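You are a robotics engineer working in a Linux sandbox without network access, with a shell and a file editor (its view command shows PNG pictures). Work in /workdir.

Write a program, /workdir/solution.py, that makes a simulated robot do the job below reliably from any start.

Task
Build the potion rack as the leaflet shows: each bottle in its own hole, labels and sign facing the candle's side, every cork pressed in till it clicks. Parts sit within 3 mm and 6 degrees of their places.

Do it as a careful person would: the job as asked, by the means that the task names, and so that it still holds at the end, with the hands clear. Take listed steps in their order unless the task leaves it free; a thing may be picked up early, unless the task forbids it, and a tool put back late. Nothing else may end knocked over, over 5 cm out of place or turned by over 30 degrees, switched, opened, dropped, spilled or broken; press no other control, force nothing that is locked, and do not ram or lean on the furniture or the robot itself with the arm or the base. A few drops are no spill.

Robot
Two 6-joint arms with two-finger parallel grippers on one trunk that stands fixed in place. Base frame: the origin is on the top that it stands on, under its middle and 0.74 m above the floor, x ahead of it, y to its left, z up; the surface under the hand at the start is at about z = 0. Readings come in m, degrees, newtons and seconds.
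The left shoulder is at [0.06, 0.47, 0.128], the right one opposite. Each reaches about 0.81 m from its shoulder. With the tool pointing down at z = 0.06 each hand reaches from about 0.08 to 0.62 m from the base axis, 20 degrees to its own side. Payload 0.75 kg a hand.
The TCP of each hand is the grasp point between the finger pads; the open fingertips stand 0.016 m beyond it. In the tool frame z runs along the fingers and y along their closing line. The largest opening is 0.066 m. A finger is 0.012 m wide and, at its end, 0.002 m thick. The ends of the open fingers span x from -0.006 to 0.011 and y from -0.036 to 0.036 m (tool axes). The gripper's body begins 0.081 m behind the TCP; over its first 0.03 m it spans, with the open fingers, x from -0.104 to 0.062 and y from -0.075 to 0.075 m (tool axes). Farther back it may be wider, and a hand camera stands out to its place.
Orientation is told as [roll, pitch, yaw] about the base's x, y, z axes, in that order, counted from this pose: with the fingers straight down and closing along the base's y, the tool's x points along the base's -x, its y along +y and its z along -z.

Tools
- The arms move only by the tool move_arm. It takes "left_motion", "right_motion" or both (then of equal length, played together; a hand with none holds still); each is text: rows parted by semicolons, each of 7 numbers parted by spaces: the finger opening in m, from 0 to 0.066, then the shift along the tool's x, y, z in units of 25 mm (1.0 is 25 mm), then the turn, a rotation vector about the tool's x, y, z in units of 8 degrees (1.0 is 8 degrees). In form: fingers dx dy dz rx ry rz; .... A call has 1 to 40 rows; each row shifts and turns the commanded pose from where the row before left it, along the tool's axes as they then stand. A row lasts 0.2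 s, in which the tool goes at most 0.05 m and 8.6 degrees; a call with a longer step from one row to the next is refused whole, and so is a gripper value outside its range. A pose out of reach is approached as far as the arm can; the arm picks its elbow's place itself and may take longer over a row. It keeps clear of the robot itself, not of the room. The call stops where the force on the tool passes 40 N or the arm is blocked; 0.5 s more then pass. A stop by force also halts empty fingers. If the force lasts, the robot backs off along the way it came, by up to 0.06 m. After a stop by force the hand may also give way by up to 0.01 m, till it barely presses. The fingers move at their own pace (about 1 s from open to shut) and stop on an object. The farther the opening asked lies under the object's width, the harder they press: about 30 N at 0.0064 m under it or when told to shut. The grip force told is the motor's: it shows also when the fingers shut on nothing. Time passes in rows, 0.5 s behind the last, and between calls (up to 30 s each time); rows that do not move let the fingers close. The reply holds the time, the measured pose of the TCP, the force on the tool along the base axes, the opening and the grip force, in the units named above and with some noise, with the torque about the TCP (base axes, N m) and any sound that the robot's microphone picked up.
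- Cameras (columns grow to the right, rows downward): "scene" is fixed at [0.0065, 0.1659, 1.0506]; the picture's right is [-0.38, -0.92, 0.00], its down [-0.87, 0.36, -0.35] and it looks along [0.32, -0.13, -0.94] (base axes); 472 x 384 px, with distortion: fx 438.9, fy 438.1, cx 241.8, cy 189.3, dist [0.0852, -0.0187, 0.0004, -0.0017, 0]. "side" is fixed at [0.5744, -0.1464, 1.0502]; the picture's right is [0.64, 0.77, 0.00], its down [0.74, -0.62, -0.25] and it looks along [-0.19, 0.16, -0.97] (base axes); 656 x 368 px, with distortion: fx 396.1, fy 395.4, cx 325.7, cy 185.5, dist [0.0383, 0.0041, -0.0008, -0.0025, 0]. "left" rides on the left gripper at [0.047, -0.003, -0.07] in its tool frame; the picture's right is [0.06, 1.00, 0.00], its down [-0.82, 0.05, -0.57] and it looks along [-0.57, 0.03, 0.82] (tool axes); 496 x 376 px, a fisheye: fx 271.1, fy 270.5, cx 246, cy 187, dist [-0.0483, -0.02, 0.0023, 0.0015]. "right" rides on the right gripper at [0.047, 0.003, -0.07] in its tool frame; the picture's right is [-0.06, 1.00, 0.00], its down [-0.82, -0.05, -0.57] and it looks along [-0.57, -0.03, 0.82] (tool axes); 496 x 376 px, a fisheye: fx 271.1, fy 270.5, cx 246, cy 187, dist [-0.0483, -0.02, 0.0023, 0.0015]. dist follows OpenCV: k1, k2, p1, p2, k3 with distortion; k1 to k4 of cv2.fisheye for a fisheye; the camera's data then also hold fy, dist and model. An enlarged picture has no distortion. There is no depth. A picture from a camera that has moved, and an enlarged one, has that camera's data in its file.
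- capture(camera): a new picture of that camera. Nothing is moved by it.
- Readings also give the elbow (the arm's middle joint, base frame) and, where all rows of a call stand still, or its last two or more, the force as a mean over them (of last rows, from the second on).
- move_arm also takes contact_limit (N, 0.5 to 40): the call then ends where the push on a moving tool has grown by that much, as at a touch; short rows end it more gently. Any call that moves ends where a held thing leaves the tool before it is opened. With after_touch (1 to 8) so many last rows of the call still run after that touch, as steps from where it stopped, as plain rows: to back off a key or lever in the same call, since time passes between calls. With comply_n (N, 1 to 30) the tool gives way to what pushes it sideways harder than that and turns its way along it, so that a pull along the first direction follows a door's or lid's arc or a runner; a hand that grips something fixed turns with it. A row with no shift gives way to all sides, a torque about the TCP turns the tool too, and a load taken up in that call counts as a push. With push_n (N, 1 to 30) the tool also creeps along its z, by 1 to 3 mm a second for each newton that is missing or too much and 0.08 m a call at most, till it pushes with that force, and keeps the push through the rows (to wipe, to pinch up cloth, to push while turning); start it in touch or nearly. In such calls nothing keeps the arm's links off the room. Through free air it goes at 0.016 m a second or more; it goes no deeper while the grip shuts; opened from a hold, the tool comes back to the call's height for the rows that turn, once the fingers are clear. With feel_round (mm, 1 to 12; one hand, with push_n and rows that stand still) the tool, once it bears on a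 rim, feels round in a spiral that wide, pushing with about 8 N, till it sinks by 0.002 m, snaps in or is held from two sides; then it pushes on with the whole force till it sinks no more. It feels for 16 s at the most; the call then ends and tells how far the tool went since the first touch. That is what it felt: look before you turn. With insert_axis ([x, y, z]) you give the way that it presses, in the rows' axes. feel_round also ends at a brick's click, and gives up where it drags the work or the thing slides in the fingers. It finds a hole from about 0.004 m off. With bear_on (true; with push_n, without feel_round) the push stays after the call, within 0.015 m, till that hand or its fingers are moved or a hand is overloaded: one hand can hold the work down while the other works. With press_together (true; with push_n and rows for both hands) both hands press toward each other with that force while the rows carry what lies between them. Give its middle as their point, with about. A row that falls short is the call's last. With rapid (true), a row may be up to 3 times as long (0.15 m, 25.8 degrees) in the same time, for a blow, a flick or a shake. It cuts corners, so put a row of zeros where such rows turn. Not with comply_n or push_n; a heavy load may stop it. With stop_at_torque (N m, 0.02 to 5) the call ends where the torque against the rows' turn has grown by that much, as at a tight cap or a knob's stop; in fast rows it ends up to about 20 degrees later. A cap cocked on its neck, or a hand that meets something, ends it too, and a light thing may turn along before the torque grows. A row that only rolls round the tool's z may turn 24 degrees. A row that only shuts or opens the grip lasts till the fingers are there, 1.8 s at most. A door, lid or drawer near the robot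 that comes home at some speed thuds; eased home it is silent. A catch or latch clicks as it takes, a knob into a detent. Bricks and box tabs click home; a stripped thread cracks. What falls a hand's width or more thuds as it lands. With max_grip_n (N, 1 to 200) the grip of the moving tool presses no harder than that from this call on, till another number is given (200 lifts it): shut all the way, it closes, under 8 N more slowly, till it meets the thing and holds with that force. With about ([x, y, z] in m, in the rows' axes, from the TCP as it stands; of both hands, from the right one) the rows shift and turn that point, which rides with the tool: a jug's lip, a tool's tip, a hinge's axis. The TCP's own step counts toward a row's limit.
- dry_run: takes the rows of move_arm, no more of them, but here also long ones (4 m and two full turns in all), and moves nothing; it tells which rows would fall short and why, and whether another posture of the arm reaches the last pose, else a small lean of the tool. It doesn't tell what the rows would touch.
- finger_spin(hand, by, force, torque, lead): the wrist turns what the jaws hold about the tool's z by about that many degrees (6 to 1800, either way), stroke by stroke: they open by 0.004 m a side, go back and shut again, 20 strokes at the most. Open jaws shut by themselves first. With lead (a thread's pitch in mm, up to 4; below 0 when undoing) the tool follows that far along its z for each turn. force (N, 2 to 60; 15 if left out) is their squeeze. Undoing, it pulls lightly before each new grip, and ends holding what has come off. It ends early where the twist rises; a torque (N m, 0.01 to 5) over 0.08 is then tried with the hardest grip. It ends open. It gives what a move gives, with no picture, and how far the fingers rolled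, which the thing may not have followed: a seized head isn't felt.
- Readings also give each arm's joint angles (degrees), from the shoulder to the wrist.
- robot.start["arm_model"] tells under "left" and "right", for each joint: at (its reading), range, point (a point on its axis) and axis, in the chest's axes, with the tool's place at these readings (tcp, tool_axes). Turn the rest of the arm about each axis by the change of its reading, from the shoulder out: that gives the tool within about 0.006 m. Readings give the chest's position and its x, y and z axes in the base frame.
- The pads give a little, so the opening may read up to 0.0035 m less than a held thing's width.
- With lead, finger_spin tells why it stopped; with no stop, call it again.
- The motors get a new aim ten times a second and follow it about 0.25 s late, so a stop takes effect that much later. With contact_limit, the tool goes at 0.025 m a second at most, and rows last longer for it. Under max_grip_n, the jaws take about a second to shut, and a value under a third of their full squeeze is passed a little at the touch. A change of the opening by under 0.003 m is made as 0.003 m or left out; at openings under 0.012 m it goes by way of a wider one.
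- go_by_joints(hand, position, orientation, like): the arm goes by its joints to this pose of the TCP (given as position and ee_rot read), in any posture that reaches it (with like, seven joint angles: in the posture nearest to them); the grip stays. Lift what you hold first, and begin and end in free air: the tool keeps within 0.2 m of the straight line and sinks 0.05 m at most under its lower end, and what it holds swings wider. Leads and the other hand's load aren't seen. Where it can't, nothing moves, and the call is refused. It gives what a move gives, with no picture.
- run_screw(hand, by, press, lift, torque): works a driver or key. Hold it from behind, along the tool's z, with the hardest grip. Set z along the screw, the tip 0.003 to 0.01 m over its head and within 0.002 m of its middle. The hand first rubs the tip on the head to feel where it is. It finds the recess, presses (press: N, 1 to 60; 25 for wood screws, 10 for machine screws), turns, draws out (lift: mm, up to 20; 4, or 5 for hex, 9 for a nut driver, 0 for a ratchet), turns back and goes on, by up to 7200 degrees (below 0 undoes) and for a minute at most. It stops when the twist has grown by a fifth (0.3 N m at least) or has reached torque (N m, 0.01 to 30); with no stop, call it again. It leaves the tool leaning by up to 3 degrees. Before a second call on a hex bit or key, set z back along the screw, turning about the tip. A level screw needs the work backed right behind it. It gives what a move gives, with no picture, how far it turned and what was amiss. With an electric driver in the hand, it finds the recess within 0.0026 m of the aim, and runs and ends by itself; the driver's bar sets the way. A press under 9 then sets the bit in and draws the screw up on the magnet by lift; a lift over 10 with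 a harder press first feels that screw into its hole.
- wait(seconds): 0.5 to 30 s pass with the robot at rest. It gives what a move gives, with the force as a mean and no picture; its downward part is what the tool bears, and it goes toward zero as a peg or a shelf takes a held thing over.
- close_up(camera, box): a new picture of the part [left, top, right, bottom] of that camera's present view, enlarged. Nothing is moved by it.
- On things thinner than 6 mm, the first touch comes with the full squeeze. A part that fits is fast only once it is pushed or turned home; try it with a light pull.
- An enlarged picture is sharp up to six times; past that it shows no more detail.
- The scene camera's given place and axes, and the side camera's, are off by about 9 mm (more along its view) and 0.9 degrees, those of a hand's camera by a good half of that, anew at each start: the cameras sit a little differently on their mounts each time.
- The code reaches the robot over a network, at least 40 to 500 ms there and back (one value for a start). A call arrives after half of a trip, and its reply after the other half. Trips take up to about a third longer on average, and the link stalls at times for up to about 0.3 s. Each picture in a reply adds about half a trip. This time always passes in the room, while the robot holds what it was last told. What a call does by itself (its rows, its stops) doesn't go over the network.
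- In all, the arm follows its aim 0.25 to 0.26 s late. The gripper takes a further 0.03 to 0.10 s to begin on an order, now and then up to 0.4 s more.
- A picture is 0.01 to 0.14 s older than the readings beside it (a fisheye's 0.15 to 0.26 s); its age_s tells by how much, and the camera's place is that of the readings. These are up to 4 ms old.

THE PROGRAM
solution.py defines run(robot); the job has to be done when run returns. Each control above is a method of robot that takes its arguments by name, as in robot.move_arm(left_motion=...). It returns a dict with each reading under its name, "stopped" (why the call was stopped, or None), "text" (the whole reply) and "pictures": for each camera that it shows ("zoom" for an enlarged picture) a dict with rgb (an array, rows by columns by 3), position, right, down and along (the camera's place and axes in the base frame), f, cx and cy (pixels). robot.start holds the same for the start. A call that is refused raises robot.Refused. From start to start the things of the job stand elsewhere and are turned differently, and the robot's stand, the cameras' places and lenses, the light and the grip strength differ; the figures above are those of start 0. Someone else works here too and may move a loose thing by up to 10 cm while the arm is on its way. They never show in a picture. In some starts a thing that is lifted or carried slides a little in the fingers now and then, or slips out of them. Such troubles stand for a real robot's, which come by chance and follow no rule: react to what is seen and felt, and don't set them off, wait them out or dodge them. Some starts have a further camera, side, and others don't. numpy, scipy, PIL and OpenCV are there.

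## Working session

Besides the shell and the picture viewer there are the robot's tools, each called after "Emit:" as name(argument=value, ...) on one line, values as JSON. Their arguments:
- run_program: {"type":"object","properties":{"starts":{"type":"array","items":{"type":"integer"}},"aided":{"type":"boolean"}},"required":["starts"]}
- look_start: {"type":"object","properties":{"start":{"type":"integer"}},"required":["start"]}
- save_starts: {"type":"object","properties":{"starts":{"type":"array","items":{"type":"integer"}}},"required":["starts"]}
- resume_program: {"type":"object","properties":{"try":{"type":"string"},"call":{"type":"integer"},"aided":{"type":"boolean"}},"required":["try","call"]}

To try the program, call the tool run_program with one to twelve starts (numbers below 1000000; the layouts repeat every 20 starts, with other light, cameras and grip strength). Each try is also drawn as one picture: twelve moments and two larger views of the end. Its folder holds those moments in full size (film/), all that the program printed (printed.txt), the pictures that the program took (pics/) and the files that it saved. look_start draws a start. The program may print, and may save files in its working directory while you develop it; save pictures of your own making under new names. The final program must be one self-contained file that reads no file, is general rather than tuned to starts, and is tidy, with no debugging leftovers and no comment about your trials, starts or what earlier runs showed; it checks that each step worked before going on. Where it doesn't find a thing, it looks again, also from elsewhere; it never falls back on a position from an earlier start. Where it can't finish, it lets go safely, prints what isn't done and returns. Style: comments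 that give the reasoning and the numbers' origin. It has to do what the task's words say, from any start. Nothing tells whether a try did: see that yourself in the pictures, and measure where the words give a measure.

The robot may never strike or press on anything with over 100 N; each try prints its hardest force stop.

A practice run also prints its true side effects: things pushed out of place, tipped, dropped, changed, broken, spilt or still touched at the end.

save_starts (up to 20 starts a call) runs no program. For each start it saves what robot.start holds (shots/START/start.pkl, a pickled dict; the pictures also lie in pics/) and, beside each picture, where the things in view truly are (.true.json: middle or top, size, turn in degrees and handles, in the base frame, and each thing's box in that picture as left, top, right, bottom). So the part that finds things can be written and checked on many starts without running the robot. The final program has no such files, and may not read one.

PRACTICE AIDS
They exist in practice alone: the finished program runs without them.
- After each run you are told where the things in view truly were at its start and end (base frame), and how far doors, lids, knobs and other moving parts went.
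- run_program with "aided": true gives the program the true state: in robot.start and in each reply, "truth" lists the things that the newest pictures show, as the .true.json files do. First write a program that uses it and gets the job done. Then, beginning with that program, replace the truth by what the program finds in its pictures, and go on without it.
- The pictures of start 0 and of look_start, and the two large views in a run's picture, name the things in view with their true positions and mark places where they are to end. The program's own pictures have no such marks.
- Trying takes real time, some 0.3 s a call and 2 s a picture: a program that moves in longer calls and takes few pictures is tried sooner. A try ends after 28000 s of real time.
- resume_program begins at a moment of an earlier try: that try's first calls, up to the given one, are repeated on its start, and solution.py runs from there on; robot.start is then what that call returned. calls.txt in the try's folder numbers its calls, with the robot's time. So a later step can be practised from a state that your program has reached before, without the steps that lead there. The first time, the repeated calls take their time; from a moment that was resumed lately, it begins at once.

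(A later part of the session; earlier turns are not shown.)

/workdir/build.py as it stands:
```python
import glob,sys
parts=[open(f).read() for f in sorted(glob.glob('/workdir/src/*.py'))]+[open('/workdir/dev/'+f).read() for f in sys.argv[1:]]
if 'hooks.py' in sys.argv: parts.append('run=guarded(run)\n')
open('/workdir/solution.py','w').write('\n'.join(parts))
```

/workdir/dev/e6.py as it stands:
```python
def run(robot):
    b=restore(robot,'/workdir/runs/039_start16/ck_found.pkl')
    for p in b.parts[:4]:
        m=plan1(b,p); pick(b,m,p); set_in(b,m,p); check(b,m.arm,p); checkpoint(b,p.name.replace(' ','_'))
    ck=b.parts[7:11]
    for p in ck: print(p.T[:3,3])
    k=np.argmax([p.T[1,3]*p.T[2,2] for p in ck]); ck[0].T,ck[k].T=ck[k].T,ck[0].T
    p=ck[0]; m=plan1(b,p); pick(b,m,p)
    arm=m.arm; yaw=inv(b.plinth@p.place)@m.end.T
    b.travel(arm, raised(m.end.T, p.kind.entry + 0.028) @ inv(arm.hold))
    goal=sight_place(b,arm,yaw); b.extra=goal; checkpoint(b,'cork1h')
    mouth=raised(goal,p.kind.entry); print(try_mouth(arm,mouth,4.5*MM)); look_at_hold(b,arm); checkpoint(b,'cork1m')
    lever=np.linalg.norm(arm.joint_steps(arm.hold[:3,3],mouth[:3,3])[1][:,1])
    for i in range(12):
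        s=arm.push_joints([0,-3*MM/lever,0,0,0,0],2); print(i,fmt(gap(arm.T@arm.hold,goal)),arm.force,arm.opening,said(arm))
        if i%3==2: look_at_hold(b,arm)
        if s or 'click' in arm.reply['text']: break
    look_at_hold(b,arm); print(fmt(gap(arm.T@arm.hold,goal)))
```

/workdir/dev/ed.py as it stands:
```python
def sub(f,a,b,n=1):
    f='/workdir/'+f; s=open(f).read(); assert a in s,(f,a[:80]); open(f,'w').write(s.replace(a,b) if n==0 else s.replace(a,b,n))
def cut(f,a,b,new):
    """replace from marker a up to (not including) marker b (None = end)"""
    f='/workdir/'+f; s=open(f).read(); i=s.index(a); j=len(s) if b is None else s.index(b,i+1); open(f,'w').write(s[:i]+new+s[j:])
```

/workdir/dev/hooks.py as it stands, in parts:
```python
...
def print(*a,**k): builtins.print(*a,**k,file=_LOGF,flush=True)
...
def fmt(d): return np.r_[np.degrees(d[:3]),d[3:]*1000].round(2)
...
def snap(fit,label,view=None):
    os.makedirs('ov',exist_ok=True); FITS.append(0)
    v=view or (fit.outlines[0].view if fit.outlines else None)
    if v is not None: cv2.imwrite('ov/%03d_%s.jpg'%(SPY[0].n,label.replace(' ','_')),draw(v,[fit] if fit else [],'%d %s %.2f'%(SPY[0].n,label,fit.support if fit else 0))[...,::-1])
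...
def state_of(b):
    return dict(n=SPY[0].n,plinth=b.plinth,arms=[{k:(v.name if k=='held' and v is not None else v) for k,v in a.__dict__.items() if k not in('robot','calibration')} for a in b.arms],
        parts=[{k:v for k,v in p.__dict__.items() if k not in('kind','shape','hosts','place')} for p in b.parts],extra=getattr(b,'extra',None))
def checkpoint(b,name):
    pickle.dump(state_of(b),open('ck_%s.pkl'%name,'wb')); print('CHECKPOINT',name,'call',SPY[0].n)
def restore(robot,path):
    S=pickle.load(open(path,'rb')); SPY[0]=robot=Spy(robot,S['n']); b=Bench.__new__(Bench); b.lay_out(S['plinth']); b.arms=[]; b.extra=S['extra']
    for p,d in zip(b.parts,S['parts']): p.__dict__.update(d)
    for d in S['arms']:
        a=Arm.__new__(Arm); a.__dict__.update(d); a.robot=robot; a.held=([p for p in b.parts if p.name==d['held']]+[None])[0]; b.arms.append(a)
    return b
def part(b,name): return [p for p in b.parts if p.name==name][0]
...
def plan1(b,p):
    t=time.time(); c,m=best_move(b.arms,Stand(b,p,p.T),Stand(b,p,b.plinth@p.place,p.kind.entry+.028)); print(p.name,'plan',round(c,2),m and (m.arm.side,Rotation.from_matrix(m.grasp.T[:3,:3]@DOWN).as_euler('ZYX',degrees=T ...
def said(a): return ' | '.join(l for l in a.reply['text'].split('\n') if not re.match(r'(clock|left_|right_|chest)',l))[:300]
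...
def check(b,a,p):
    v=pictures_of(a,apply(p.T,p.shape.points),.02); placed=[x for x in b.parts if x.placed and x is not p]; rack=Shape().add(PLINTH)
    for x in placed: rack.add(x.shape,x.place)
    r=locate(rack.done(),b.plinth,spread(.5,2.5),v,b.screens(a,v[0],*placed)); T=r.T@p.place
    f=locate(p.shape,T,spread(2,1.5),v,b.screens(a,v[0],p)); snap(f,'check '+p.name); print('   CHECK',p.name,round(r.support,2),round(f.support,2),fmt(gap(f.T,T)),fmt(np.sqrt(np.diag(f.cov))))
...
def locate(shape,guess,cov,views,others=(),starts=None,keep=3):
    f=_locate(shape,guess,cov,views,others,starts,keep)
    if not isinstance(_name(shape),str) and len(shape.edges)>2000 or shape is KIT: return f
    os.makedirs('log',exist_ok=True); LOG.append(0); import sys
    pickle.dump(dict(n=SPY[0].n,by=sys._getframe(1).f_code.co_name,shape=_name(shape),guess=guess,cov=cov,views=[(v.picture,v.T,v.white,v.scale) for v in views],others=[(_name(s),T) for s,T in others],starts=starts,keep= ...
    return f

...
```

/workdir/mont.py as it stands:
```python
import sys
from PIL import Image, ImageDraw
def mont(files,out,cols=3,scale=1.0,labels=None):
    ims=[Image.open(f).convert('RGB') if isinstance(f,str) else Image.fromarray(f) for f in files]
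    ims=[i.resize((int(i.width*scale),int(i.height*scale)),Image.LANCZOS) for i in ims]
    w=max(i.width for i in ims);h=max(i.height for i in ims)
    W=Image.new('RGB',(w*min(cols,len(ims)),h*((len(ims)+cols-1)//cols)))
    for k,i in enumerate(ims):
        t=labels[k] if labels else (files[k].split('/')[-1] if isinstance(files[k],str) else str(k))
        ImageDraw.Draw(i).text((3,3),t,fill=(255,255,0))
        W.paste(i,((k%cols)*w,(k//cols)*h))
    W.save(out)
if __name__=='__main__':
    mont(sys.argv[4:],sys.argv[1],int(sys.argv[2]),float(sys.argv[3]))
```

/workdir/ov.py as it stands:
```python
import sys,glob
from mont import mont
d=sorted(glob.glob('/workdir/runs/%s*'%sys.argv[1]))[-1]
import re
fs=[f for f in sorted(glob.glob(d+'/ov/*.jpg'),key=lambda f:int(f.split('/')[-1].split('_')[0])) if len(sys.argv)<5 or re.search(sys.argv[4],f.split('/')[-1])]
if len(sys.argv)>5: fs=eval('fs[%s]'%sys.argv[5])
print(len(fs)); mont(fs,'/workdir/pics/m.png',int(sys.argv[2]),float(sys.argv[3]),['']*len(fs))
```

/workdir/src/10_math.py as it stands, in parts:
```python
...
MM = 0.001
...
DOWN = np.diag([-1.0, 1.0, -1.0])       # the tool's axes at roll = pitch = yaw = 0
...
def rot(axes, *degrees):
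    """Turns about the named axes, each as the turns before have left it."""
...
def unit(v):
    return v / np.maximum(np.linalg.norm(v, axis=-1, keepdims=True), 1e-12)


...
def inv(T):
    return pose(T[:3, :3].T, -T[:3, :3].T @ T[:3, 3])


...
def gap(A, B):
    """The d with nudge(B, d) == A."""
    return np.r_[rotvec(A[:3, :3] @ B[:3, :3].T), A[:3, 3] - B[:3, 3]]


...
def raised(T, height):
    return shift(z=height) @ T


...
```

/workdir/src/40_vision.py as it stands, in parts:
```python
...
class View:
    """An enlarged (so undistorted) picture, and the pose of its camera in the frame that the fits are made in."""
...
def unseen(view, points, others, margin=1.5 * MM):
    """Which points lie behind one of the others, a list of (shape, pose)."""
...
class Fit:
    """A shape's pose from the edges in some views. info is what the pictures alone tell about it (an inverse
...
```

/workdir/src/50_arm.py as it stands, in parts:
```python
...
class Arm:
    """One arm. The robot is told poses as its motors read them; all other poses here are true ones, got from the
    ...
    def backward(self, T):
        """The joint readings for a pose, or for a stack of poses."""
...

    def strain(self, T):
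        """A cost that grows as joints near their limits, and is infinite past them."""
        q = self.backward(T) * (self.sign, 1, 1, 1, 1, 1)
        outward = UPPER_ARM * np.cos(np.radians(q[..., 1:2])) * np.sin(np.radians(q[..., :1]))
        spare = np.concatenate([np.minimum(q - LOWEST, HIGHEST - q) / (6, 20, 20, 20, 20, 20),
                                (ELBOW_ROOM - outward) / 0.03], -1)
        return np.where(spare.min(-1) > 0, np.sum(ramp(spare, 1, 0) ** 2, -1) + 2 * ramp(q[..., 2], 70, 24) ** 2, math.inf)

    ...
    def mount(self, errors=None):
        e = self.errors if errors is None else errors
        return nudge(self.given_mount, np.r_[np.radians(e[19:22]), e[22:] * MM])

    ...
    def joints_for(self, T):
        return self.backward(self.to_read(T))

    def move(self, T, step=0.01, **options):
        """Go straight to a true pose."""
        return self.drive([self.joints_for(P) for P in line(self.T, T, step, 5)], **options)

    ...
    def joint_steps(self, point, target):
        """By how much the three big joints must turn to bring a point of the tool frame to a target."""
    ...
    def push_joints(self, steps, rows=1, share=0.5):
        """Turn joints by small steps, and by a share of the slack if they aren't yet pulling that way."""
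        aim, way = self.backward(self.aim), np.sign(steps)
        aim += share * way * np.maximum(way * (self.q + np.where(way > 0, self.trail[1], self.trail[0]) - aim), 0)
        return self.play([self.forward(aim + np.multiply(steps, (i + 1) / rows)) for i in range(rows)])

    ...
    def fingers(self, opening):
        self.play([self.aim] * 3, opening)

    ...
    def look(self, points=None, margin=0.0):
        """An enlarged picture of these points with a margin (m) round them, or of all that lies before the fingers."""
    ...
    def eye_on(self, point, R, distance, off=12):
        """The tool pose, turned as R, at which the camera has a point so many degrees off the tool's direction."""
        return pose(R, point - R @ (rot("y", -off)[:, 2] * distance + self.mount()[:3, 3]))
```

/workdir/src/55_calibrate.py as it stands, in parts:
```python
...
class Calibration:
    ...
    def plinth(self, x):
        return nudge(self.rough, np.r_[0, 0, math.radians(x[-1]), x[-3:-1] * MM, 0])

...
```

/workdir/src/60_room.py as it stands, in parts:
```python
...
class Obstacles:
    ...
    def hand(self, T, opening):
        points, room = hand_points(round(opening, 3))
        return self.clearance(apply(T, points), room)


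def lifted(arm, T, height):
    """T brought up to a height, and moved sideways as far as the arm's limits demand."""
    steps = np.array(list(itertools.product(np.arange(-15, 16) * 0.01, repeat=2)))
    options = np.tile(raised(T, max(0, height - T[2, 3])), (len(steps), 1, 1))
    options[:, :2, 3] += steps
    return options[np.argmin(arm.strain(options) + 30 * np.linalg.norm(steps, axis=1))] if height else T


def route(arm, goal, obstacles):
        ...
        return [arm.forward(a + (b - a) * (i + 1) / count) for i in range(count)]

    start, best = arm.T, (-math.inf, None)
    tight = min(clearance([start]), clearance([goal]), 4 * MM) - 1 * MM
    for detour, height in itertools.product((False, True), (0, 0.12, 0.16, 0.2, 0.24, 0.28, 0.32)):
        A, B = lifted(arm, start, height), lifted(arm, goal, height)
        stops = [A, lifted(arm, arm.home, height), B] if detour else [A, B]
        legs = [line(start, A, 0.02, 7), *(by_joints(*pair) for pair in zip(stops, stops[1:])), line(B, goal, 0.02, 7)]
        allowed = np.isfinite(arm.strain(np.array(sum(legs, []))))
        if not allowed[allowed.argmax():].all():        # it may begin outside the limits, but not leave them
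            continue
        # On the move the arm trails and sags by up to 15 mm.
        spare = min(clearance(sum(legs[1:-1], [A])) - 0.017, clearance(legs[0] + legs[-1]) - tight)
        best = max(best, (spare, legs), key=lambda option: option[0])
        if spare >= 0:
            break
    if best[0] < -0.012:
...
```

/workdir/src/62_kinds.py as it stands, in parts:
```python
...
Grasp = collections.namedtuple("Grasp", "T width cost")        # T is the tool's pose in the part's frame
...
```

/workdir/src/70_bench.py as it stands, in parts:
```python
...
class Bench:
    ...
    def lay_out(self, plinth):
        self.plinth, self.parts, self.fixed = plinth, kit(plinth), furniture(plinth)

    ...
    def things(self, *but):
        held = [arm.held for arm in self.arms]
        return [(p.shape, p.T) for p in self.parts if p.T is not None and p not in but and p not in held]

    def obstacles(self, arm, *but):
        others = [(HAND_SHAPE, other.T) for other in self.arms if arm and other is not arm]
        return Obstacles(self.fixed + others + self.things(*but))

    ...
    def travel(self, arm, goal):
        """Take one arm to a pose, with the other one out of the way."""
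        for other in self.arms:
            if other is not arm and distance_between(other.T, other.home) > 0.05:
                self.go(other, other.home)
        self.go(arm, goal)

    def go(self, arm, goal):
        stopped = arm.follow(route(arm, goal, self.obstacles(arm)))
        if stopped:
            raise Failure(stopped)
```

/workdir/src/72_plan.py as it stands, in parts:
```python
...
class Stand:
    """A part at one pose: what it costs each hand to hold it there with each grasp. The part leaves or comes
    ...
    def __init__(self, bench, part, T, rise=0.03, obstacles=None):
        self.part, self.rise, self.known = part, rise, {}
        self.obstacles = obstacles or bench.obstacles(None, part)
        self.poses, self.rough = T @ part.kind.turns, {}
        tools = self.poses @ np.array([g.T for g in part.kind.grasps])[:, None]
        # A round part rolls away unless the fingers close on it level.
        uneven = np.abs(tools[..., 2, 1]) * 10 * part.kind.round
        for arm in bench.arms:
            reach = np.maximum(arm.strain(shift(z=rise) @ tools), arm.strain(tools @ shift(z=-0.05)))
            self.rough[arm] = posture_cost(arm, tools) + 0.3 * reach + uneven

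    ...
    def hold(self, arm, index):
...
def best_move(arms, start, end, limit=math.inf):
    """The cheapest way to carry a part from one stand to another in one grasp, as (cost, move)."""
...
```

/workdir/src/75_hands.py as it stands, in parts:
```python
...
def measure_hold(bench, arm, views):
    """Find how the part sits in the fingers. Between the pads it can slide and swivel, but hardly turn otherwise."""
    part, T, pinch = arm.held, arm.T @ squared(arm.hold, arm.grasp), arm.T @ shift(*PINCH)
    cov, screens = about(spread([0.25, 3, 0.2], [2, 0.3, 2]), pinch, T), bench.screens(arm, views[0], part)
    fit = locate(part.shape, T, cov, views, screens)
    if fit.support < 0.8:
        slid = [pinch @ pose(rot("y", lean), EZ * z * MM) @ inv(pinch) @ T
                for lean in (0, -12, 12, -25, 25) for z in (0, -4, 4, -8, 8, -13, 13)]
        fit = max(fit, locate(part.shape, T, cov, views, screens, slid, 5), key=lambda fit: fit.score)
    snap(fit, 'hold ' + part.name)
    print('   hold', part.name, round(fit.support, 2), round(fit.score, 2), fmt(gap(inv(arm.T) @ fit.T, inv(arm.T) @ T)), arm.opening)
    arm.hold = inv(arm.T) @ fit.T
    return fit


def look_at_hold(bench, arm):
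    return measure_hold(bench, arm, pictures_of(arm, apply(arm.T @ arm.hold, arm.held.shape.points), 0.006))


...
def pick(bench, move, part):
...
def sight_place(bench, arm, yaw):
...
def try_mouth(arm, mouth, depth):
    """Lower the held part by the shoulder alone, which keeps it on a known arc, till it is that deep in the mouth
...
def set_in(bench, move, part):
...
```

View /workdir/pics/m.png

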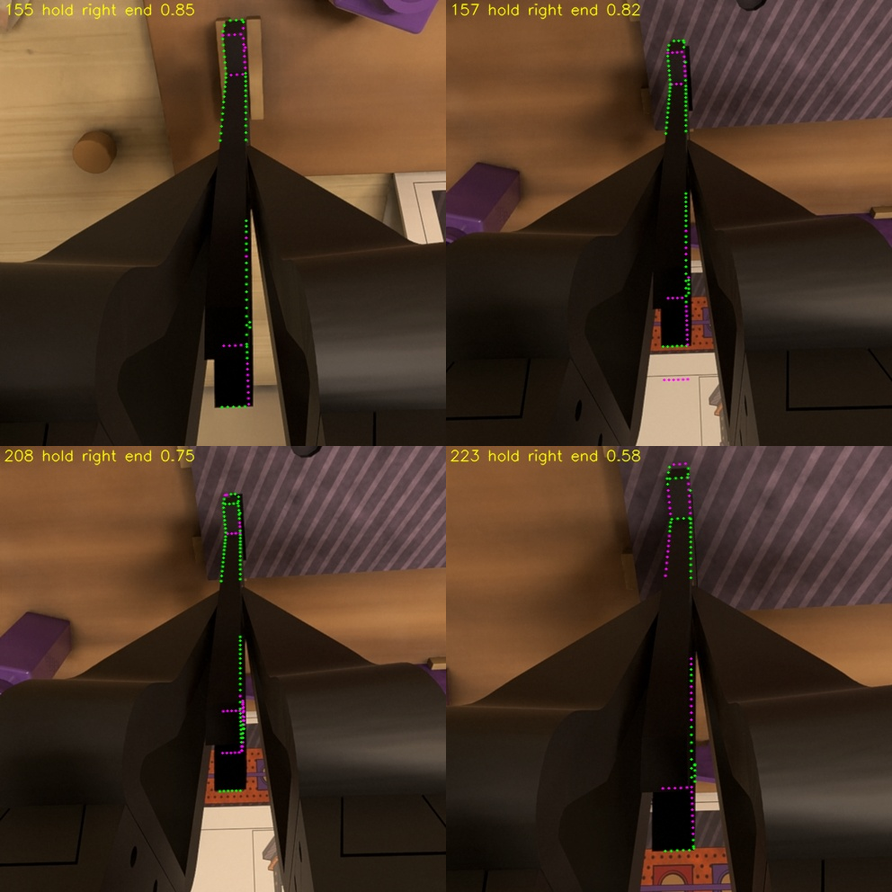

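```bash
cd /workdir/dev && python - <<'E'
from ed import *
sub('dev/hooks.py',"(v.name if k=='held' and v is not None else v)","(v.name if k=='held' and v is not None else tuple(v) if k=='grasp' and v is not None else v)")
sub('dev/hooks.py',"a.robot=robot; a.held","a.robot=robot; a.grasp=Grasp(*d['grasp']) if d.get('grasp') else None; a.held")
sub('src/75_hands.py',"""    fit = locate(part.shape, T, cov, views, screens)
    if fit.support < 0.8:""","""    fit = Fit(part.shape, T, cov, views, screens, widest=8)
    if fit.support < 0.8:""")
sub('src/75_hands.py',"""        fit = max(fit, locate(part.shape, T, cov, views, screens, slid, 5), key=lambda fit: fit.score)
""","""        other = locate(part.shape, T, cov, views, screens, slid, 5)
        fit = other if other.score > fit.score + 0.1 else fit
""")
E
cd .. && python build.py hooks.py e6.py
```

```text
(no output)
```

Emit:
resume_program(try="039_start16", call=134)

```text
start 16: the program ran to its end; ended at 533 s after 84 calls; force stops 0; side effects: po shelf is still touched; picture: runs/044_start16/film.png
truly, at the start (base frame, m): rack end middle [0.46, 0.275, 0.069], turned -90.0 degrees; rack end middle [0.46, -0.305, 0.069], turned -90.0 degrees; holed shelf middle [0.237, -0.015, 0.018], turned -90.0 degrees; potion bottle middle [0.283, 0.253, 0.041], turned 16.0 degrees; potion bottle middle [0.418, -0.256, 0.041], turned -20.0 degrees; potion bottle middle [0.541, 0.271, 0.033], turned 88.0 degrees; potion bottle middle [0.246, -0.391, 0.033], turned -10.0 degrees; potions sign middle [0.47, -0.015, 0.027], turned -90.0 degrees; resin candle middle [0.285, -0.205, 0.038], turned 3.0 degrees; cork stopper middle [0.351, 0.354, 0.01], turned -100.0 degrees; cork stopper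 middle [0.197, -0.332, 0.018], turned -117.0 degrees; cork stopper middle [0.452, 0.241, 0.018], turned 100.0 degrees; cork stopper middle [0.497, -0.382, 0.01], turned 94.0 degrees; potion rack plinth middle [0.335, -0.015, 0.015], turned -90.0 degrees; potion project board middle [0.355, -0.015, 0.008], turned -90.0 degrees; potion leaflet middle [0.616, -0.015, 0.133], turned -90.0 degrees
truly, at the end (base frame, m): rack end middle [0.347, 0.082, 0.074], turned -90.0 degrees; rack end middle [0.346, -0.112, 0.074], turned -90.0 degrees; holed shelf middle [0.237, -0.014, 0.044], turned -90.0 degrees; potion bottle middle [0.283, 0.253, 0.041], turned 16.0 degrees; potion bottle middle [0.418, -0.256, 0.041], turned -20.0 degrees; potion bottle middle [0.541, 0.271, 0.033], turned 88.0 degrees; potion bottle middle [0.246, -0.391, 0.033], turned -10.0 degrees; potions sign middle [0.47, -0.015, 0.027], turned -90.0 degrees; resin candle middle [0.285, -0.205, 0.038], turned 3.0 degrees; cork stopper middle [0.351, 0.354, 0.01], turned -100.0 degrees; cork stopper middle [0.197, -0.332, 0.018], turned -117.0 degrees; cork stopper middle [0.452, 0.241, 0.018], turned 100.0 degrees; cork stopper middle [0.497, -0.382, 0.01], turned 94.0 degrees; potion rack plinth middle [0.334, -0.015, 0.015], turned -90.0 degrees; potion project board middle [0.355, -0.015, 0.008], turned -90.0 degrees; purple t-shirt middle [0.333, 0.479, 0.032], its own corners (two of the hem, then the upper outer ends) [[0.254, 0.475, 0.001], [0.326, 0.483, 0.001], [0.382, 0.381, 0.001], [0.278, 0.556, 0.001]], the middle of its top edge [0.417, 0.457, 0.005], 20% lying open
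CRASH Failure('no free way for the right hand') [('set_in', 1676), ('travel', 1144), ('go', 1147), ('route', 986)]
```

```bash
cd /workdir && cat runs/044_start16/log.txt | cut -c1-300 | head -50
```

```text
right end plan 0.0 ('right', array([0., 0., 0.]), 0.022, 0.022) 0.01
   pre right end 0.87 0.73 136 [-0.03 -0.23  0.24 -0.6  -0.18 -0.25]
   at grasp [-0.13  0.06  0.07 -0.63 -0.27 -0.43] 0 [-0.13  0.06  0.07 -0.63 -0.27 -0.43]
   hold right end 0.89 0.73 [ 0.06  0.38 -0.   -0.08  0.12  0.49] 0.0048
   hold right end 0.69 0.58 [-0.08 -0.27  0.01 -0.01  0.08 -0.71] 0.0048
   rack 0.99 [-0.12 -0.04  0.03 -0.16 -0.16 -0.05] [0.11 0.26 0.05 0.06 0.09 0.2 ]
      try 2 True [0.5 0.  2.8] [-0.9 -0.5 -0.4] [-1.  -0.5 -1.7] [-0.7 -0.4 -2.3] [-1.1 -1.  -7.5] [-1.  -1.   1.9]
   hold right end 0.54 0.54 [-0.04 -0.09  0.02 -0.15  0.16  0.52] 0.0048
   in [-0.53  0.29 -0.15 -1.15 -1.   -8.27]
   down [ 0.02  0.09 -0.12 -0.61 -0.03 -0.32] [2.9 5.3 5.6]
   down 0 [ 0.02  0.09 -0.12 -0.61 -0.03 -0.32] [2.9 5.3 5.6]
   CHECK right end 0.99 0.68 [ 0.02 -0.46 -0.01 -0.02  0.4   0.29] [0.08 0.25 0.28 0.19 0.16 0.9 ]
CHECKPOINT right_end call 156
left end plan 0.07 ('left', array([0., 0., 0.]), 0.022, 0.022) 0.01
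   pre left end 0.84 0.75 130 [ 0.16 -0.5  -0.12 -0.03 -0.47  0.86]
   at grasp [ 0.19  0.27  0.05 -0.21 -1.84 -1.49] 9 [ 0.01 -0.25  0.06 -0.6   0.07  1.02]
   hold left end 0.87 0.76 [ 0.14  0.21 -0.02  0.38 -0.06  0.2 ] 0.0048
   hold left end 0.85 0.69 [-0.05  0.06  0.02 -0.02  0.23  0.06] 0.0048
   rack 0.98 [ 0.17 -0.09 -0.17 -0.49 -0.58  0.02] [0.16 0.23 0.06 0.06 0.09 0.16]
      try 3 False [ 0.4 -1.1  3.9] [ 0.2 -0.9 -0. ] [ 0.5 -1.5 -0.4] [ 0.5 -1.5 -0.5] [-4.   5.1  4.3]
      try 14 True [0.1 0.3 0.7] [-0.4 -0.1  0.5] [-0.7  0.3 -2.9] [-1.   0.9 -5.4] [-2.7  5.2  0.2]
   hold left end 0.79 0.67 [-0.06 -0.    0.04  0.04  0.19 -0.04] 0.0048
   in [ 0.39  0.69 -0.08 -0.95  0.36 -5.83]
   down [ 0.01 -0.19 -0.09 -0.8  -0.26  0.01] [ 4.  -5.9  5.8]
   down 2 [-0.09 -0.19 -0.09 -0.49 -0.1   0.21] [-1.5  1.8 -2.3]
   CHECK left end 0.99 0.75 [ 0.08 -0.48 -0.16  0.29  0.01  0.57] [0.09 0.22 0.27 0.19 0.18 0.78]
CHECKPOINT left_end call 208
shelf plan 1.47 ('right', array([180.,   0.,   0.]), 0.031, 0.031) 0.02
   pre shelf 0.68 0.65 436 [-0.11 -0.01  0.04  0.11  0.15 -0.21]
   at grasp [-0.07  0.11 -0.11  0.23  1.12 -0.43] 0 [-0.07  0.11 -0.11  0.23  1.12 -0.43]
   hold shelf 0.93 0.89 [ 0.23 -0.08  0.04 -1.32 -0.1   0.13] 0.0134
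Traceback (most recent call last):
  File "solution.py", line 1786, in run
    try: f(robot)
         ~^^^^^^^
  File "solution.py", line 1794, in run
    m=plan1(b,p); pick(b,m,p); set_in(b,m,p); check(b,m.arm,p); checkpoint(b,p.name.replace(' ','_'))
                               ~~~~~~^^^^^^^
  File "solution.py", line 1676, in set_in
    bench.travel(arm, raised(move.end.T, part.kind.entry + 0.028) @ inv(arm.hold))
    ~~~~~~~~~~~~^^^^^^^^^^^^^^^^^^^^^^^^^^^^^^^^^^^^^^^^^^^^^^^^^^^^^^^^^^^^^^^^^^
  File "solution.py", line 1144, in travel
    self.go(arm, goal)
    ~~~~~~~^^^^^^^^^^^
  File "solution.py", line 1147, in go
    stopped = arm.follow(route(arm, goal, self.obstacles(arm)))
                         ~~~~~^^^^^^^^^^^^^^^^^^^^^^^^^^^^^^^^
  File "solution.py", line 986, in route
    raise Failure("no free way for the " + arm.side + " hand")
<run_path>.Failure: no free way for the right hand
```

```bash
cd /workdir/dev && cat >> lib.py <<'E'
def loadbench(ck):
    S=pickle.load(open(ck,'rb')); b=Bench.__new__(Bench); b.lay_out(S['plinth']); b.arms=[]; b.extra=S['extra']
    for p,d in zip(b.parts,S['parts']): p.__dict__.update(d)
    for d in S['arms']:
        a=Arm.__new__(Arm); a.__dict__.update(d); a.grasp=Grasp(*d['grasp']) if d.get('grasp') else None; a.held=([p for p in b.parts if p.name==d['held']]+[None])[0]; b.arms.append(a)
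    return b
E
cat > r1.py <<'E'
from lib import *
b=loadbench('/workdir/runs/044_start16/ck_left_end.pkl'); p=b.parts[2]
c,m=best_move(b.arms,Stand(b,p,p.T),Stand(b,p,b.plinth@p.place,p.kind.entry+.028)); a=m.arm
b.arms[1].q=b.arms[1].joints_for(b.arms[1].home)
S=raised(p.T@m.grasp.T,.035); a.q=a.joints_for(S); a.held=p; a.hold=inv(m.grasp.T); a.opening=.0134
G=raised(m.end.T,p.kind.entry+.028)@m.grasp.T
for T in (S,G): print(a.backward(T),a.strain(T))
for h in (.12,.16,.2,.24,.28):
    A,B=lifted(a,S,h),lifted(a,G,h); print(h,A[:3,3],B[:3,3],a.backward(A).round(),a.backward(B).round())
E
python r1.py
```

```text
[  68.6078   48.2089   66.343     0.       71.8659 -111.2428] 0.022903731337546418
[  57.6355   36.5768   24.1781    0.      102.3987 -122.2152] 2.9811990076818113
0.12 [ 0.2383 -0.0147  0.12  ] [ 0.3283 -0.035   0.175 ] [  69.   51.   60.    0.   81. -111.] [  58.   46.   41.    0.   95. -122.]
0.16 [ 0.2383 -0.0147  0.16  ] [ 0.3283 -0.035   0.175 ] [  69.   52.   53.    0.   88. -111.] [  58.   46.   41.    0.   95. -122.]
0.2 [ 0.2383 -0.0147  0.2   ] [ 0.3283 -0.055   0.2   ] [  69.   51.   45.    0.   96. -111.] [  57.   50.   43.    0.   97. -123.]
0.24 [ 0.2383 -0.0347  0.24  ] [ 0.3183 -0.075   0.24  ] [  68.   55.   43.    0.  102. -112.] [  57.   54.   42.    0.  102. -123.]
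0.28 [ 0.2283 -0.0647  0.28  ] [ 0.2983 -0.095   0.28  ] [  67.   60.   44.    0.  107. -112.] [  58.   59.   41.    0.  107. -122.]
```

```bash
cd /workdir/dev && python - <<'E'
from ed import *
sub('src/50_arm.py','''    def strain(self, T):
        """A cost that grows as joints near their limits, and is infinite past them."""''','''    def strain(self, T, leeway=0.0):
        """A cost that grows as joints near their limits, and is infinite past them by that share of their margins."""''')
sub('src/50_arm.py',"np.where(spare.min(-1) > 0, np.sum","np.where(spare.min(-1) > -leeway, np.sum")
sub('src/60_room.py',"arm.strain(np.array(sum(legs, []))))","arm.strain(np.array(sum(legs, [])), 0.25))")
sub('src/72_plan.py',"+ 0.3 * reach","+ 0.8 * reach")
E
cat > e6.py <<'E'
def run(robot):
    b=restore(robot,'/workdir/runs/044_start16/ck_left_end.pkl')
    for p in b.parts[2:4]:
        m=plan1(b,p); pick(b,m,p); set_in(b,m,p); check(b,m.arm,p); checkpoint(b,p.name.replace(' ','_'))
    ck=b.parts[7:11]
    for p in ck: print(p.T[:3,3])
    k=np.argmax([p.T[1,3]*p.T[2,2] for p in ck]); ck[0].T,ck[k].T=ck[k].T,ck[0].T
    p=ck[0]; m=plan1(b,p); pick(b,m,p)
    arm=m.arm; yaw=inv(b.plinth@p.place)@m.end.T
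    b.travel(arm, raised(m.end.T, p.kind.entry + 0.028) @ inv(arm.hold))
    goal=sight_place(b,arm,yaw); b.extra=goal; checkpoint(b,'cork1h')
    mouth=raised(goal,p.kind.entry); print(try_mouth(arm,mouth,4.5*MM)); look_at_hold(b,arm); checkpoint(b,'cork1m')
    lever=np.linalg.norm(arm.joint_steps(arm.hold[:3,3],mouth[:3,3])[1][:,1])
    for i in range(12):
        s=arm.push_joints([0,-3*MM/lever,0,0,0,0],2); print(i,fmt(gap(arm.T@arm.hold,goal)),arm.force,arm.opening,said(arm))
        if i%3==2: look_at_hold(b,arm)
        if s or 'click' in arm.reply['text']: break
    look_at_hold(b,arm); print(fmt(gap(arm.T@arm.hold,goal)))
E
cd .. && python build.py hooks.py e6.py
```

```text
(no output)
```

Emit:
resume_program(try="044_start16", call=208)

```text
start 16: the program ran to its end; ended at 677 s after 107 calls; force stops 0; side effects: po end0 is still touched; po cork2 is still touched; picture: runs/045_start16/film.png
truly, at the start (base frame, m): rack end middle [0.46, 0.275, 0.069], turned -90.0 degrees; rack end middle [0.46, -0.305, 0.069], turned -90.0 degrees; holed shelf middle [0.237, -0.015, 0.018], turned -90.0 degrees; potion bottle middle [0.283, 0.253, 0.041], turned 16.0 degrees; potion bottle middle [0.418, -0.256, 0.041], turned -20.0 degrees; potion bottle middle [0.541, 0.271, 0.033], turned 88.0 degrees; potion bottle middle [0.246, -0.391, 0.033], turned -10.0 degrees; potions sign middle [0.47, -0.015, 0.027], turned -90.0 degrees; resin candle middle [0.285, -0.205, 0.038], turned 3.0 degrees; cork stopper middle [0.351, 0.354, 0.01], turned -100.0 degrees; cork stopper middle [0.197, -0.332, 0.018], turned -117.0 degrees; cork stopper middle [0.452, 0.241, 0.018], turned 100.0 degrees; cork stopper middle [0.497, -0.382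, 0.01], turned 94.0 degrees; potion rack plinth middle [0.335, -0.015, 0.015], turned -90.0 degrees; potion project board middle [0.355, -0.015, 0.008], turned -90.0 degrees; potion leaflet middle [0.616, -0.015, 0.133], turned -90.0 degrees
truly, at the end (base frame, m): rack end middle [0.35, 0.077, 0.075], turned -91.0 degrees; rack end middle [0.347, -0.117, 0.074], turned -90.0 degrees; holed shelf middle [0.348, -0.018, 0.042], turned -90.0 degrees; potion bottle middle [0.35, 0.051, 0.054], turned -91.0 degrees; potion bottle middle [0.418, -0.256, 0.041], turned -20.0 degrees; potion bottle middle [0.541, 0.271, 0.033], turned 88.0 degrees; potion bottle middle [0.246, -0.391, 0.033], turned -10.0 degrees; potions sign middle [0.47, -0.015, 0.027], turned -90.0 degrees; resin candle middle [0.285, -0.205, 0.038], turned 3.0 degrees; cork stopper middle [0.351, 0.354, 0.01], turned -100.0 degrees; cork stopper middle [0.197, -0.332, 0.018], turned -117.0 degrees; cork stopper middle [0.353, 0.049, 0.096], turned 82.0 degrees; cork stopper middle [0.497, -0.382, 0.01], turned 94.0 degrees; potion rack plinth middle [0.335, -0.015, 0.014], turned -90.0 degrees; potion project board middle [0.355, -0.015, 0.008], turned -90.0 degrees; potion leaflet middle [0.616, -0.015, 0.133], turned -90.0 degrees
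```

```bash
cd /workdir && cat runs/045_start16/log.txt | cut -c1-300 | head -70
```

```text
shelf plan 2.87 ('right', array([  0., -10.,   0.]), 0.031, 0.031) 0.02
   pre shelf 0.76 0.71 485 [0.04 0.04 0.03 0.14 0.2  0.23]
   at grasp [-0.06 -0.06 -0.28  0.13  0.99  0.  ] 0 [-0.06 -0.06 -0.28  0.13  0.99  0.  ]
   hold shelf 0.93 0.9 [ 0.07 -0.07 -0.18  0.3  -0.07  0.15] 0.0134
   hold shelf 0.9 0.87 [ 0.13 -0.04 -0.23 -0.1  -0.04 -0.01] 0.0134
   rack 0.96 [-0.07  0.07 -0.08  0.03 -0.12 -0.23] [0.1  0.06 0.06 0.06 0.09 0.16]
   host right end 0.76 [-0.12  0.13 -0.03]
   host left end 0.82 [0.19 0.31 0.04]
      try 7 True [-0.4 -0.   2.7] [-0.5 -0.   1.3] [-0.4 -0.  -1.5] [-0.6  0.4 -3.7] [ -1.   -0.1 -10.3] [ -5.1 -10.3  -3.1]
   hold shelf 0.9 0.83 [ 0.23  0.03 -0.19  0.02 -0.09 -0.04] 0.0134
   in [ -0.98   0.49  -0.21  -0.46  -0.21 -10.88]
   down [-0.05  0.01 -0.13 -0.85  1.3   0.19] [-0.7  0.6  7.9]
   down 2 [ 0.04 -0.21 -0.03 -0.2   0.77 -0.04] [-0.5  5.4 14.4]
   CHECK shelf 0.96 0.93 [ 0.06 -0.13  0.01  0.14  0.62  0.02] [0.07 0.15 0.04 0.05 0.07 0.06]
CHECKPOINT shelf call 243
green bottle plan 0.21 ('left', array([90., 10.,  0.]), 0.046, 0.046) 0.01
   pre green bottle 0.88 0.77 228 [ 0.24 -0.06  0.19  0.89  1.13 -0.62]
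   at grasp [-0.45 -0.02 -0.02  0.71  0.92  0.47] 0 [-0.45 -0.02 -0.02  0.71  0.92  0.47]
   hold green bottle 0.92 0.81 [ 0.19 -0.22 -0.01 -2.89  0.21 -1.35] 0.0288
   hold green bottle 0.85 0.77 [ 0.2  -0.04 -0.02  0.12  0.19 -0.21] 0.0288
   rack 0.74 [-0.03  0.24 -0.05  0.01  0.17  0.2 ] [0.25 0.09 0.09 0.06 0.11 0.21]
   host shelf 0.84 [ 0.01  0.01 -0.11]
      try 4 True [ 0.2 -0.4  2.1] [-0.7  1.2 -1.5] [-0.7  1.2 -3.2] [-1.1  1.6 -6.7] [-0.5  1.3  0.4]
   hold green bottle 0.83 0.75 [ 0.23  0.01 -0.01 -0.07  0.11  0.13] 0.0288
   in [ 0.42  0.51 -0.15  1.11  1.04 -7.64]
   down [ 0.1   0.09  0.29 -0.85  0.55 -0.1 ] [ 1.7 -0.6  4.7]
   down 1 [ 0.01 -0.11  0.23 -0.26 -0.13 -0.2 ] [ 2.5 -0.9  7.4]
   CHECK green bottle 0.61 0.89 [ 0.11  0.31 -0.13  0.54 -0.63  0.14] [0.24 0.24 0.28 0.24 0.25 0.22]
CHECKPOINT green_bottle call 269
[0.457 0.24  0.006]
[ 0.2   -0.332  0.007]
[0.355 0.353 0.019]
[ 0.499 -0.382 -0.001]
cork of the green bottle plan 0.25 ('left', array([ 0., 10.,  0.]), 0.035, 0.035) 0.03
   pre cork of the green bottle 0.99 0.93 149 [-1.15 -0.4  -0.35 -0.04  0.32  0.96]
   at grasp [-0.2  -0.06  0.17  1.6   0.23  0.06] 3 [-0.13  0.05 -0.34  0.2  -0.38 -0.45]
   hold cork of the green bottle 0.98 0.91 [ 0.06 -0.31  0.01 -0.22  0.27 -1.68] 0.0173
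   hold cork of the green bottle 0.97 0.91 [ 0.08  0.11  0.01 -0.    0.29  0.05] 0.0173
   rack 0.75 [ 0.45  1.1  -0.13  0.4  -0.21  0.31] [0.14 0.09 0.07 0.07 0.1  0.18]
   host green bottle 0.79 [-0.13 -0.3  -0.27]
CHECKPOINT cork1h call 282
      try 11 False [ 0.2 -0.4  2.3] [ 0.5 -0.7  0.7] [ 0.1 -0.5 -0.6] [ 0.3 -0.8 -0.6] [-2.4  4.3  4.5]
False
   hold cork of the green bottle 1.0 0.97 [ 0.06 -0.03  0.01 -0.08  0.25  0.21] 0.0173
CHECKPOINT cork1m call 298
0 [-0.04 -0.09 -0.26  0.51 -0.93  7.08] [-1.1  3.5  8.5] 0.0173 left joints allow a turn about the tool's z of: [310.0, -30.0]
1 [-0.14 -0.09 -0.26  1.02 -1.37  7.3 ] [-0.6  1.7 11.6] 0.0173 left joints allow a turn about the tool's z of: [310.0, -30.0]
2 [-0.14 -0.09 -0.26  1.22 -1.67  7.2 ] [-3.7  5.9 12.5] 0.0173 left joints allow a turn about the tool's z of: [310.0, -30.0]
   hold cork of the green bottle 1.0 0.97 [ 0.05 -0.04  0.   -0.04  0.25  0.02] 0.0173
3 [-0.2  -0.09 -0.26  1.13 -2.08  7.18] [-3.5  6.2 14.1] 0.0173 left joints allow a turn about the tool's z of: [310.0, -30.0]
4 [-0.11  0.01 -0.28  1.48 -2.44  6.88] [-5.1  7.9 15.7] 0.0173 left joints allow a turn about the tool's z of: [310.0, -30.0]
5 [-0.21  0.01 -0.18  1.59 -2.78  6.89] [-0.1  1.  19.1] 0.0173 left joints allow a turn about the tool's z of: [310.0, -30.0]
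   hold cork of the green bottle 1.0 0.97 [ 0.04 -0.3   0.   -0.06  0.25 -0.11] 0.0173
6 [-0.01  0.11 -0.2   1.45 -2.95  6.9 ] [-1.1  3.8 20.7] 0.0173 left joints allow a turn about the tool's z of: [310.0, -30.0]
7 [-0.12  0.3  -0.04  1.59 -3.    6.92] [-4.9  7.8 20. ] 0.0173 left joints allow a turn about the tool's z of: [310.0, -30.0]
8 [-0.12  0.3  -0.04  1.89 -3.1   7.02] [-4.   4.8 23.5] 0.0173 left joints allow a turn about the tool's z of: [310.0, -30.0]
   hold cork of the green bottle 1.0 0.96 [ 0.06 -0.08  0.01 -0.01  0.26 -0.04] 0.0173
9 [-0.13  0.28  0.06  1.99 -3.32  7.07] [-5.4  7.  25.1] 0.0173 left joints allow a turn about the tool's z of: [310.0, -30.0]
10 [ 0.25  0.6   0.11  1.75 -3.89  2.44] [-6.7  7.9 24.2] 0.0179 left joints allow a turn about the tool's z of: [310.0, -30.0]
11 [ 0.26  0.5   0.03  2.19 -4.18  2.24] [-5.9  8.8 24.1] 0.0173 left joints allow a turn about the tool's z of: [310.0, -30.0]
   hold cork of the green bottle 0.97 0.94 [ 0.08  0.13  0.01  0.29  0.37 -4.9 ] 0.0173
   hold cork of the green bottle 0.97 0.95 [ 0.1   0.03  0.01  0.02  0.37 -0.03] 0.0173
[ 0.01  0.56  0.18  4.46 -4.34  6.87]
```

```bash
cd /workdir && python ov.py 045 3 0.75 'cork|host_green'
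```

```text
11
```

View /workdir/pics/m.png

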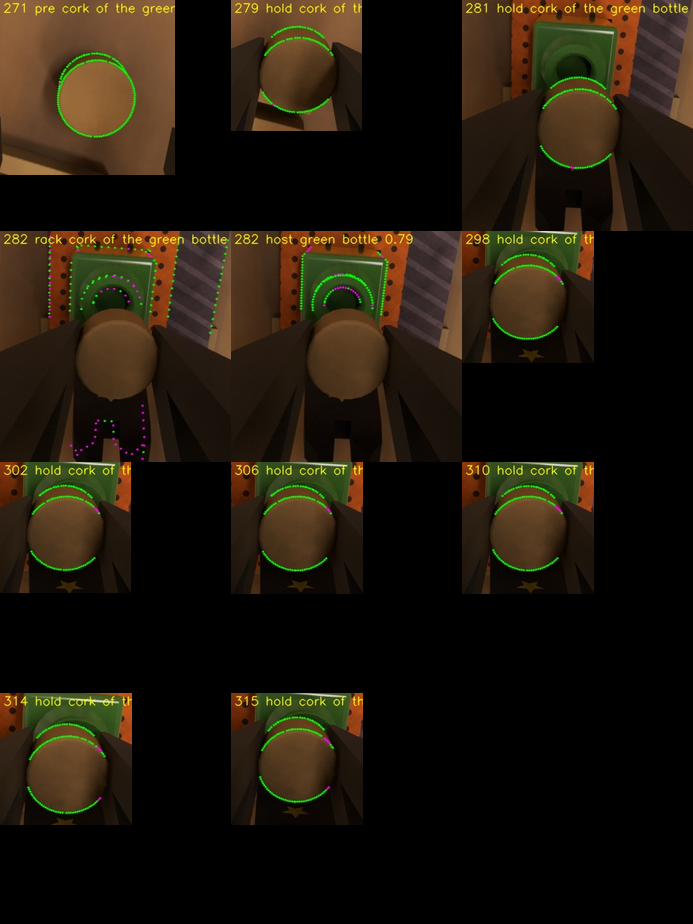

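```bash
cd /workdir/dev && cat > e6.py <<'E'
def run(robot):
    b=restore(robot,'/workdir/runs/045_start16/ck_cork1h.pkl'); p=b.parts[7]; arm=b.arms[1]; w=b.arms[0]; goal=b.extra
    mouth=raised(goal,p.kind.entry); pt=mouth[:3,3]
    opts=[]
    for yaw in range(0,360,10):
        for slant in (65,72):
            T=w.eye_on(pt,rot('zy',yaw,30-slant)@DOWN,0.2,30); s=unit(pt-(T@w.mount())[:3,3])
            eye=collections.namedtuple("Eye","T")(T@w.mount())
            if w.strain(T)<3 and b.obstacles(w).hand(T,.066)>.015 and not unseen(eye,pt[None],b.things(b.parts[3]),.008)[0]: opts.append((-abs(s[1]),yaw,slant,T))
    opts.sort(key=lambda o:o[0]); print([o[:3] for o in opts]); b.go(w,opts[0][3])
    def wl(l): v=w.look([pt],.02); snap(None,'w '+l,View(v.picture,v.T,v.white))
    wl('above'); checkpoint(b,'cork1w')
    print(try_mouth(arm,mouth,4.5*MM)); wl('touch'); checkpoint(b,'cork1t')
    arm.fingers(.03); wl('open'); arm.held=None
    arm.move(raised(arm.T,.03)); wl('away'); arm.fingers(0); checkpoint(b,'cork1r')
E
cd .. && python build.py hooks.py e6.py
```

```text
(no output)
```

Emit:
resume_program(try="045_start16", call=282)

```text
start 16: the program ran to its end; ended at 665 s after 17 calls; force stops 0; side effects: none; picture: runs/046_start16/film.png
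truly, at the start (base frame, m): rack end middle [0.46, 0.275, 0.069], turned -90.0 degrees; rack end middle [0.46, -0.305, 0.069], turned -90.0 degrees; holed shelf middle [0.237, -0.015, 0.018], turned -90.0 degrees; potion bottle middle [0.283, 0.253, 0.041], turned 16.0 degrees; potion bottle middle [0.418, -0.256, 0.041], turned -20.0 degrees; potion bottle middle [0.541, 0.271, 0.033], turned 88.0 degrees; potion bottle middle [0.246, -0.391, 0.033], turned -10.0 degrees; potions sign middle [0.47, -0.015, 0.027], turned -90.0 degrees; resin candle middle [0.285, -0.205, 0.038], turned 3.0 degrees; cork stopper middle [0.351, 0.354, 0.01], turned -100.0 degrees; cork stopper middle [0.197, -0.332, 0.018], turned -117.0 degrees; cork stopper middle [0.452, 0.241, 0.018], turned 100.0 degrees; cork stopper middle [0.497, -0.382, 0.01], turned 94.0 degrees; potion rack plinth middle [0.335, -0.015, 0.015], turned -90.0 degrees; potion project board middle [0.355, -0.015, 0.008], turned -90.0 degrees; potion leaflet middle [0.616, -0.015, 0.133], turned -90.0 degrees
truly, at the end (base frame, m): rack end middle [0.347, 0.082, 0.074], turned -90.0 degrees; rack end middle [0.347, -0.112, 0.074], turned -90.0 degrees; holed shelf middle [0.348, -0.015, 0.041], turned -90.0 degrees; potion bottle middle [0.348, 0.053, 0.054], turned -90.0 degrees; potion bottle middle [0.418, -0.256, 0.041], turned -20.0 degrees; potion bottle middle [0.541, 0.271, 0.033], turned 88.0 degrees; potion bottle middle [0.246, -0.391, 0.033], turned -10.0 degrees; potions sign middle [0.47, -0.015, 0.027], turned -90.0 degrees; resin candle middle [0.285, -0.205, 0.038], turned 3.0 degrees; cork stopper middle [0.351, 0.354, 0.01], turned -100.0 degrees; cork stopper middle [0.197, -0.332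, 0.018], turned -117.0 degrees; cork stopper middle [0.347, 0.056, 0.092], turned 95.0 degrees; cork stopper middle [0.497, -0.382, 0.01], turned 94.0 degrees; potion rack plinth middle [0.335, -0.015, 0.015], turned -90.0 degrees; potion project board middle [0.355, -0.015, 0.008], turned -90.0 degrees; potion leaflet middle [0.616, -0.015, 0.133], turned -90.0 degrees
```

```bash
cd /workdir && cat runs/046_start16/log.txt | cut -c1-300 | head -70; python ov.py 046 2 1 '_w_'
```

```text
[(np.float64(-0.9063077870366499), 90, 65), (np.float64(-0.89253893528903), 80, 65), (np.float64(-0.8925389352890298), 100, 65), (np.float64(-0.8516507396391463), 70, 65), (np.float64(-0.8236391035463321), 120, 72), (np.float64(-0.7285515593999962), 50, 72), (np.float64(-0.728551559399996), 130, 72)
CHECKPOINT cork1w call 284
      try 5 False [-0.1 -0.2  0.8] [ 0.1 -0.5  0.3] [ 0.2 -1.1 -0.7] [ 0.4 -1.4 -0.7] [-2.1  3.1  5.9]
False
CHECKPOINT cork1t call 294
CHECKPOINT cork1r call 299
4
```

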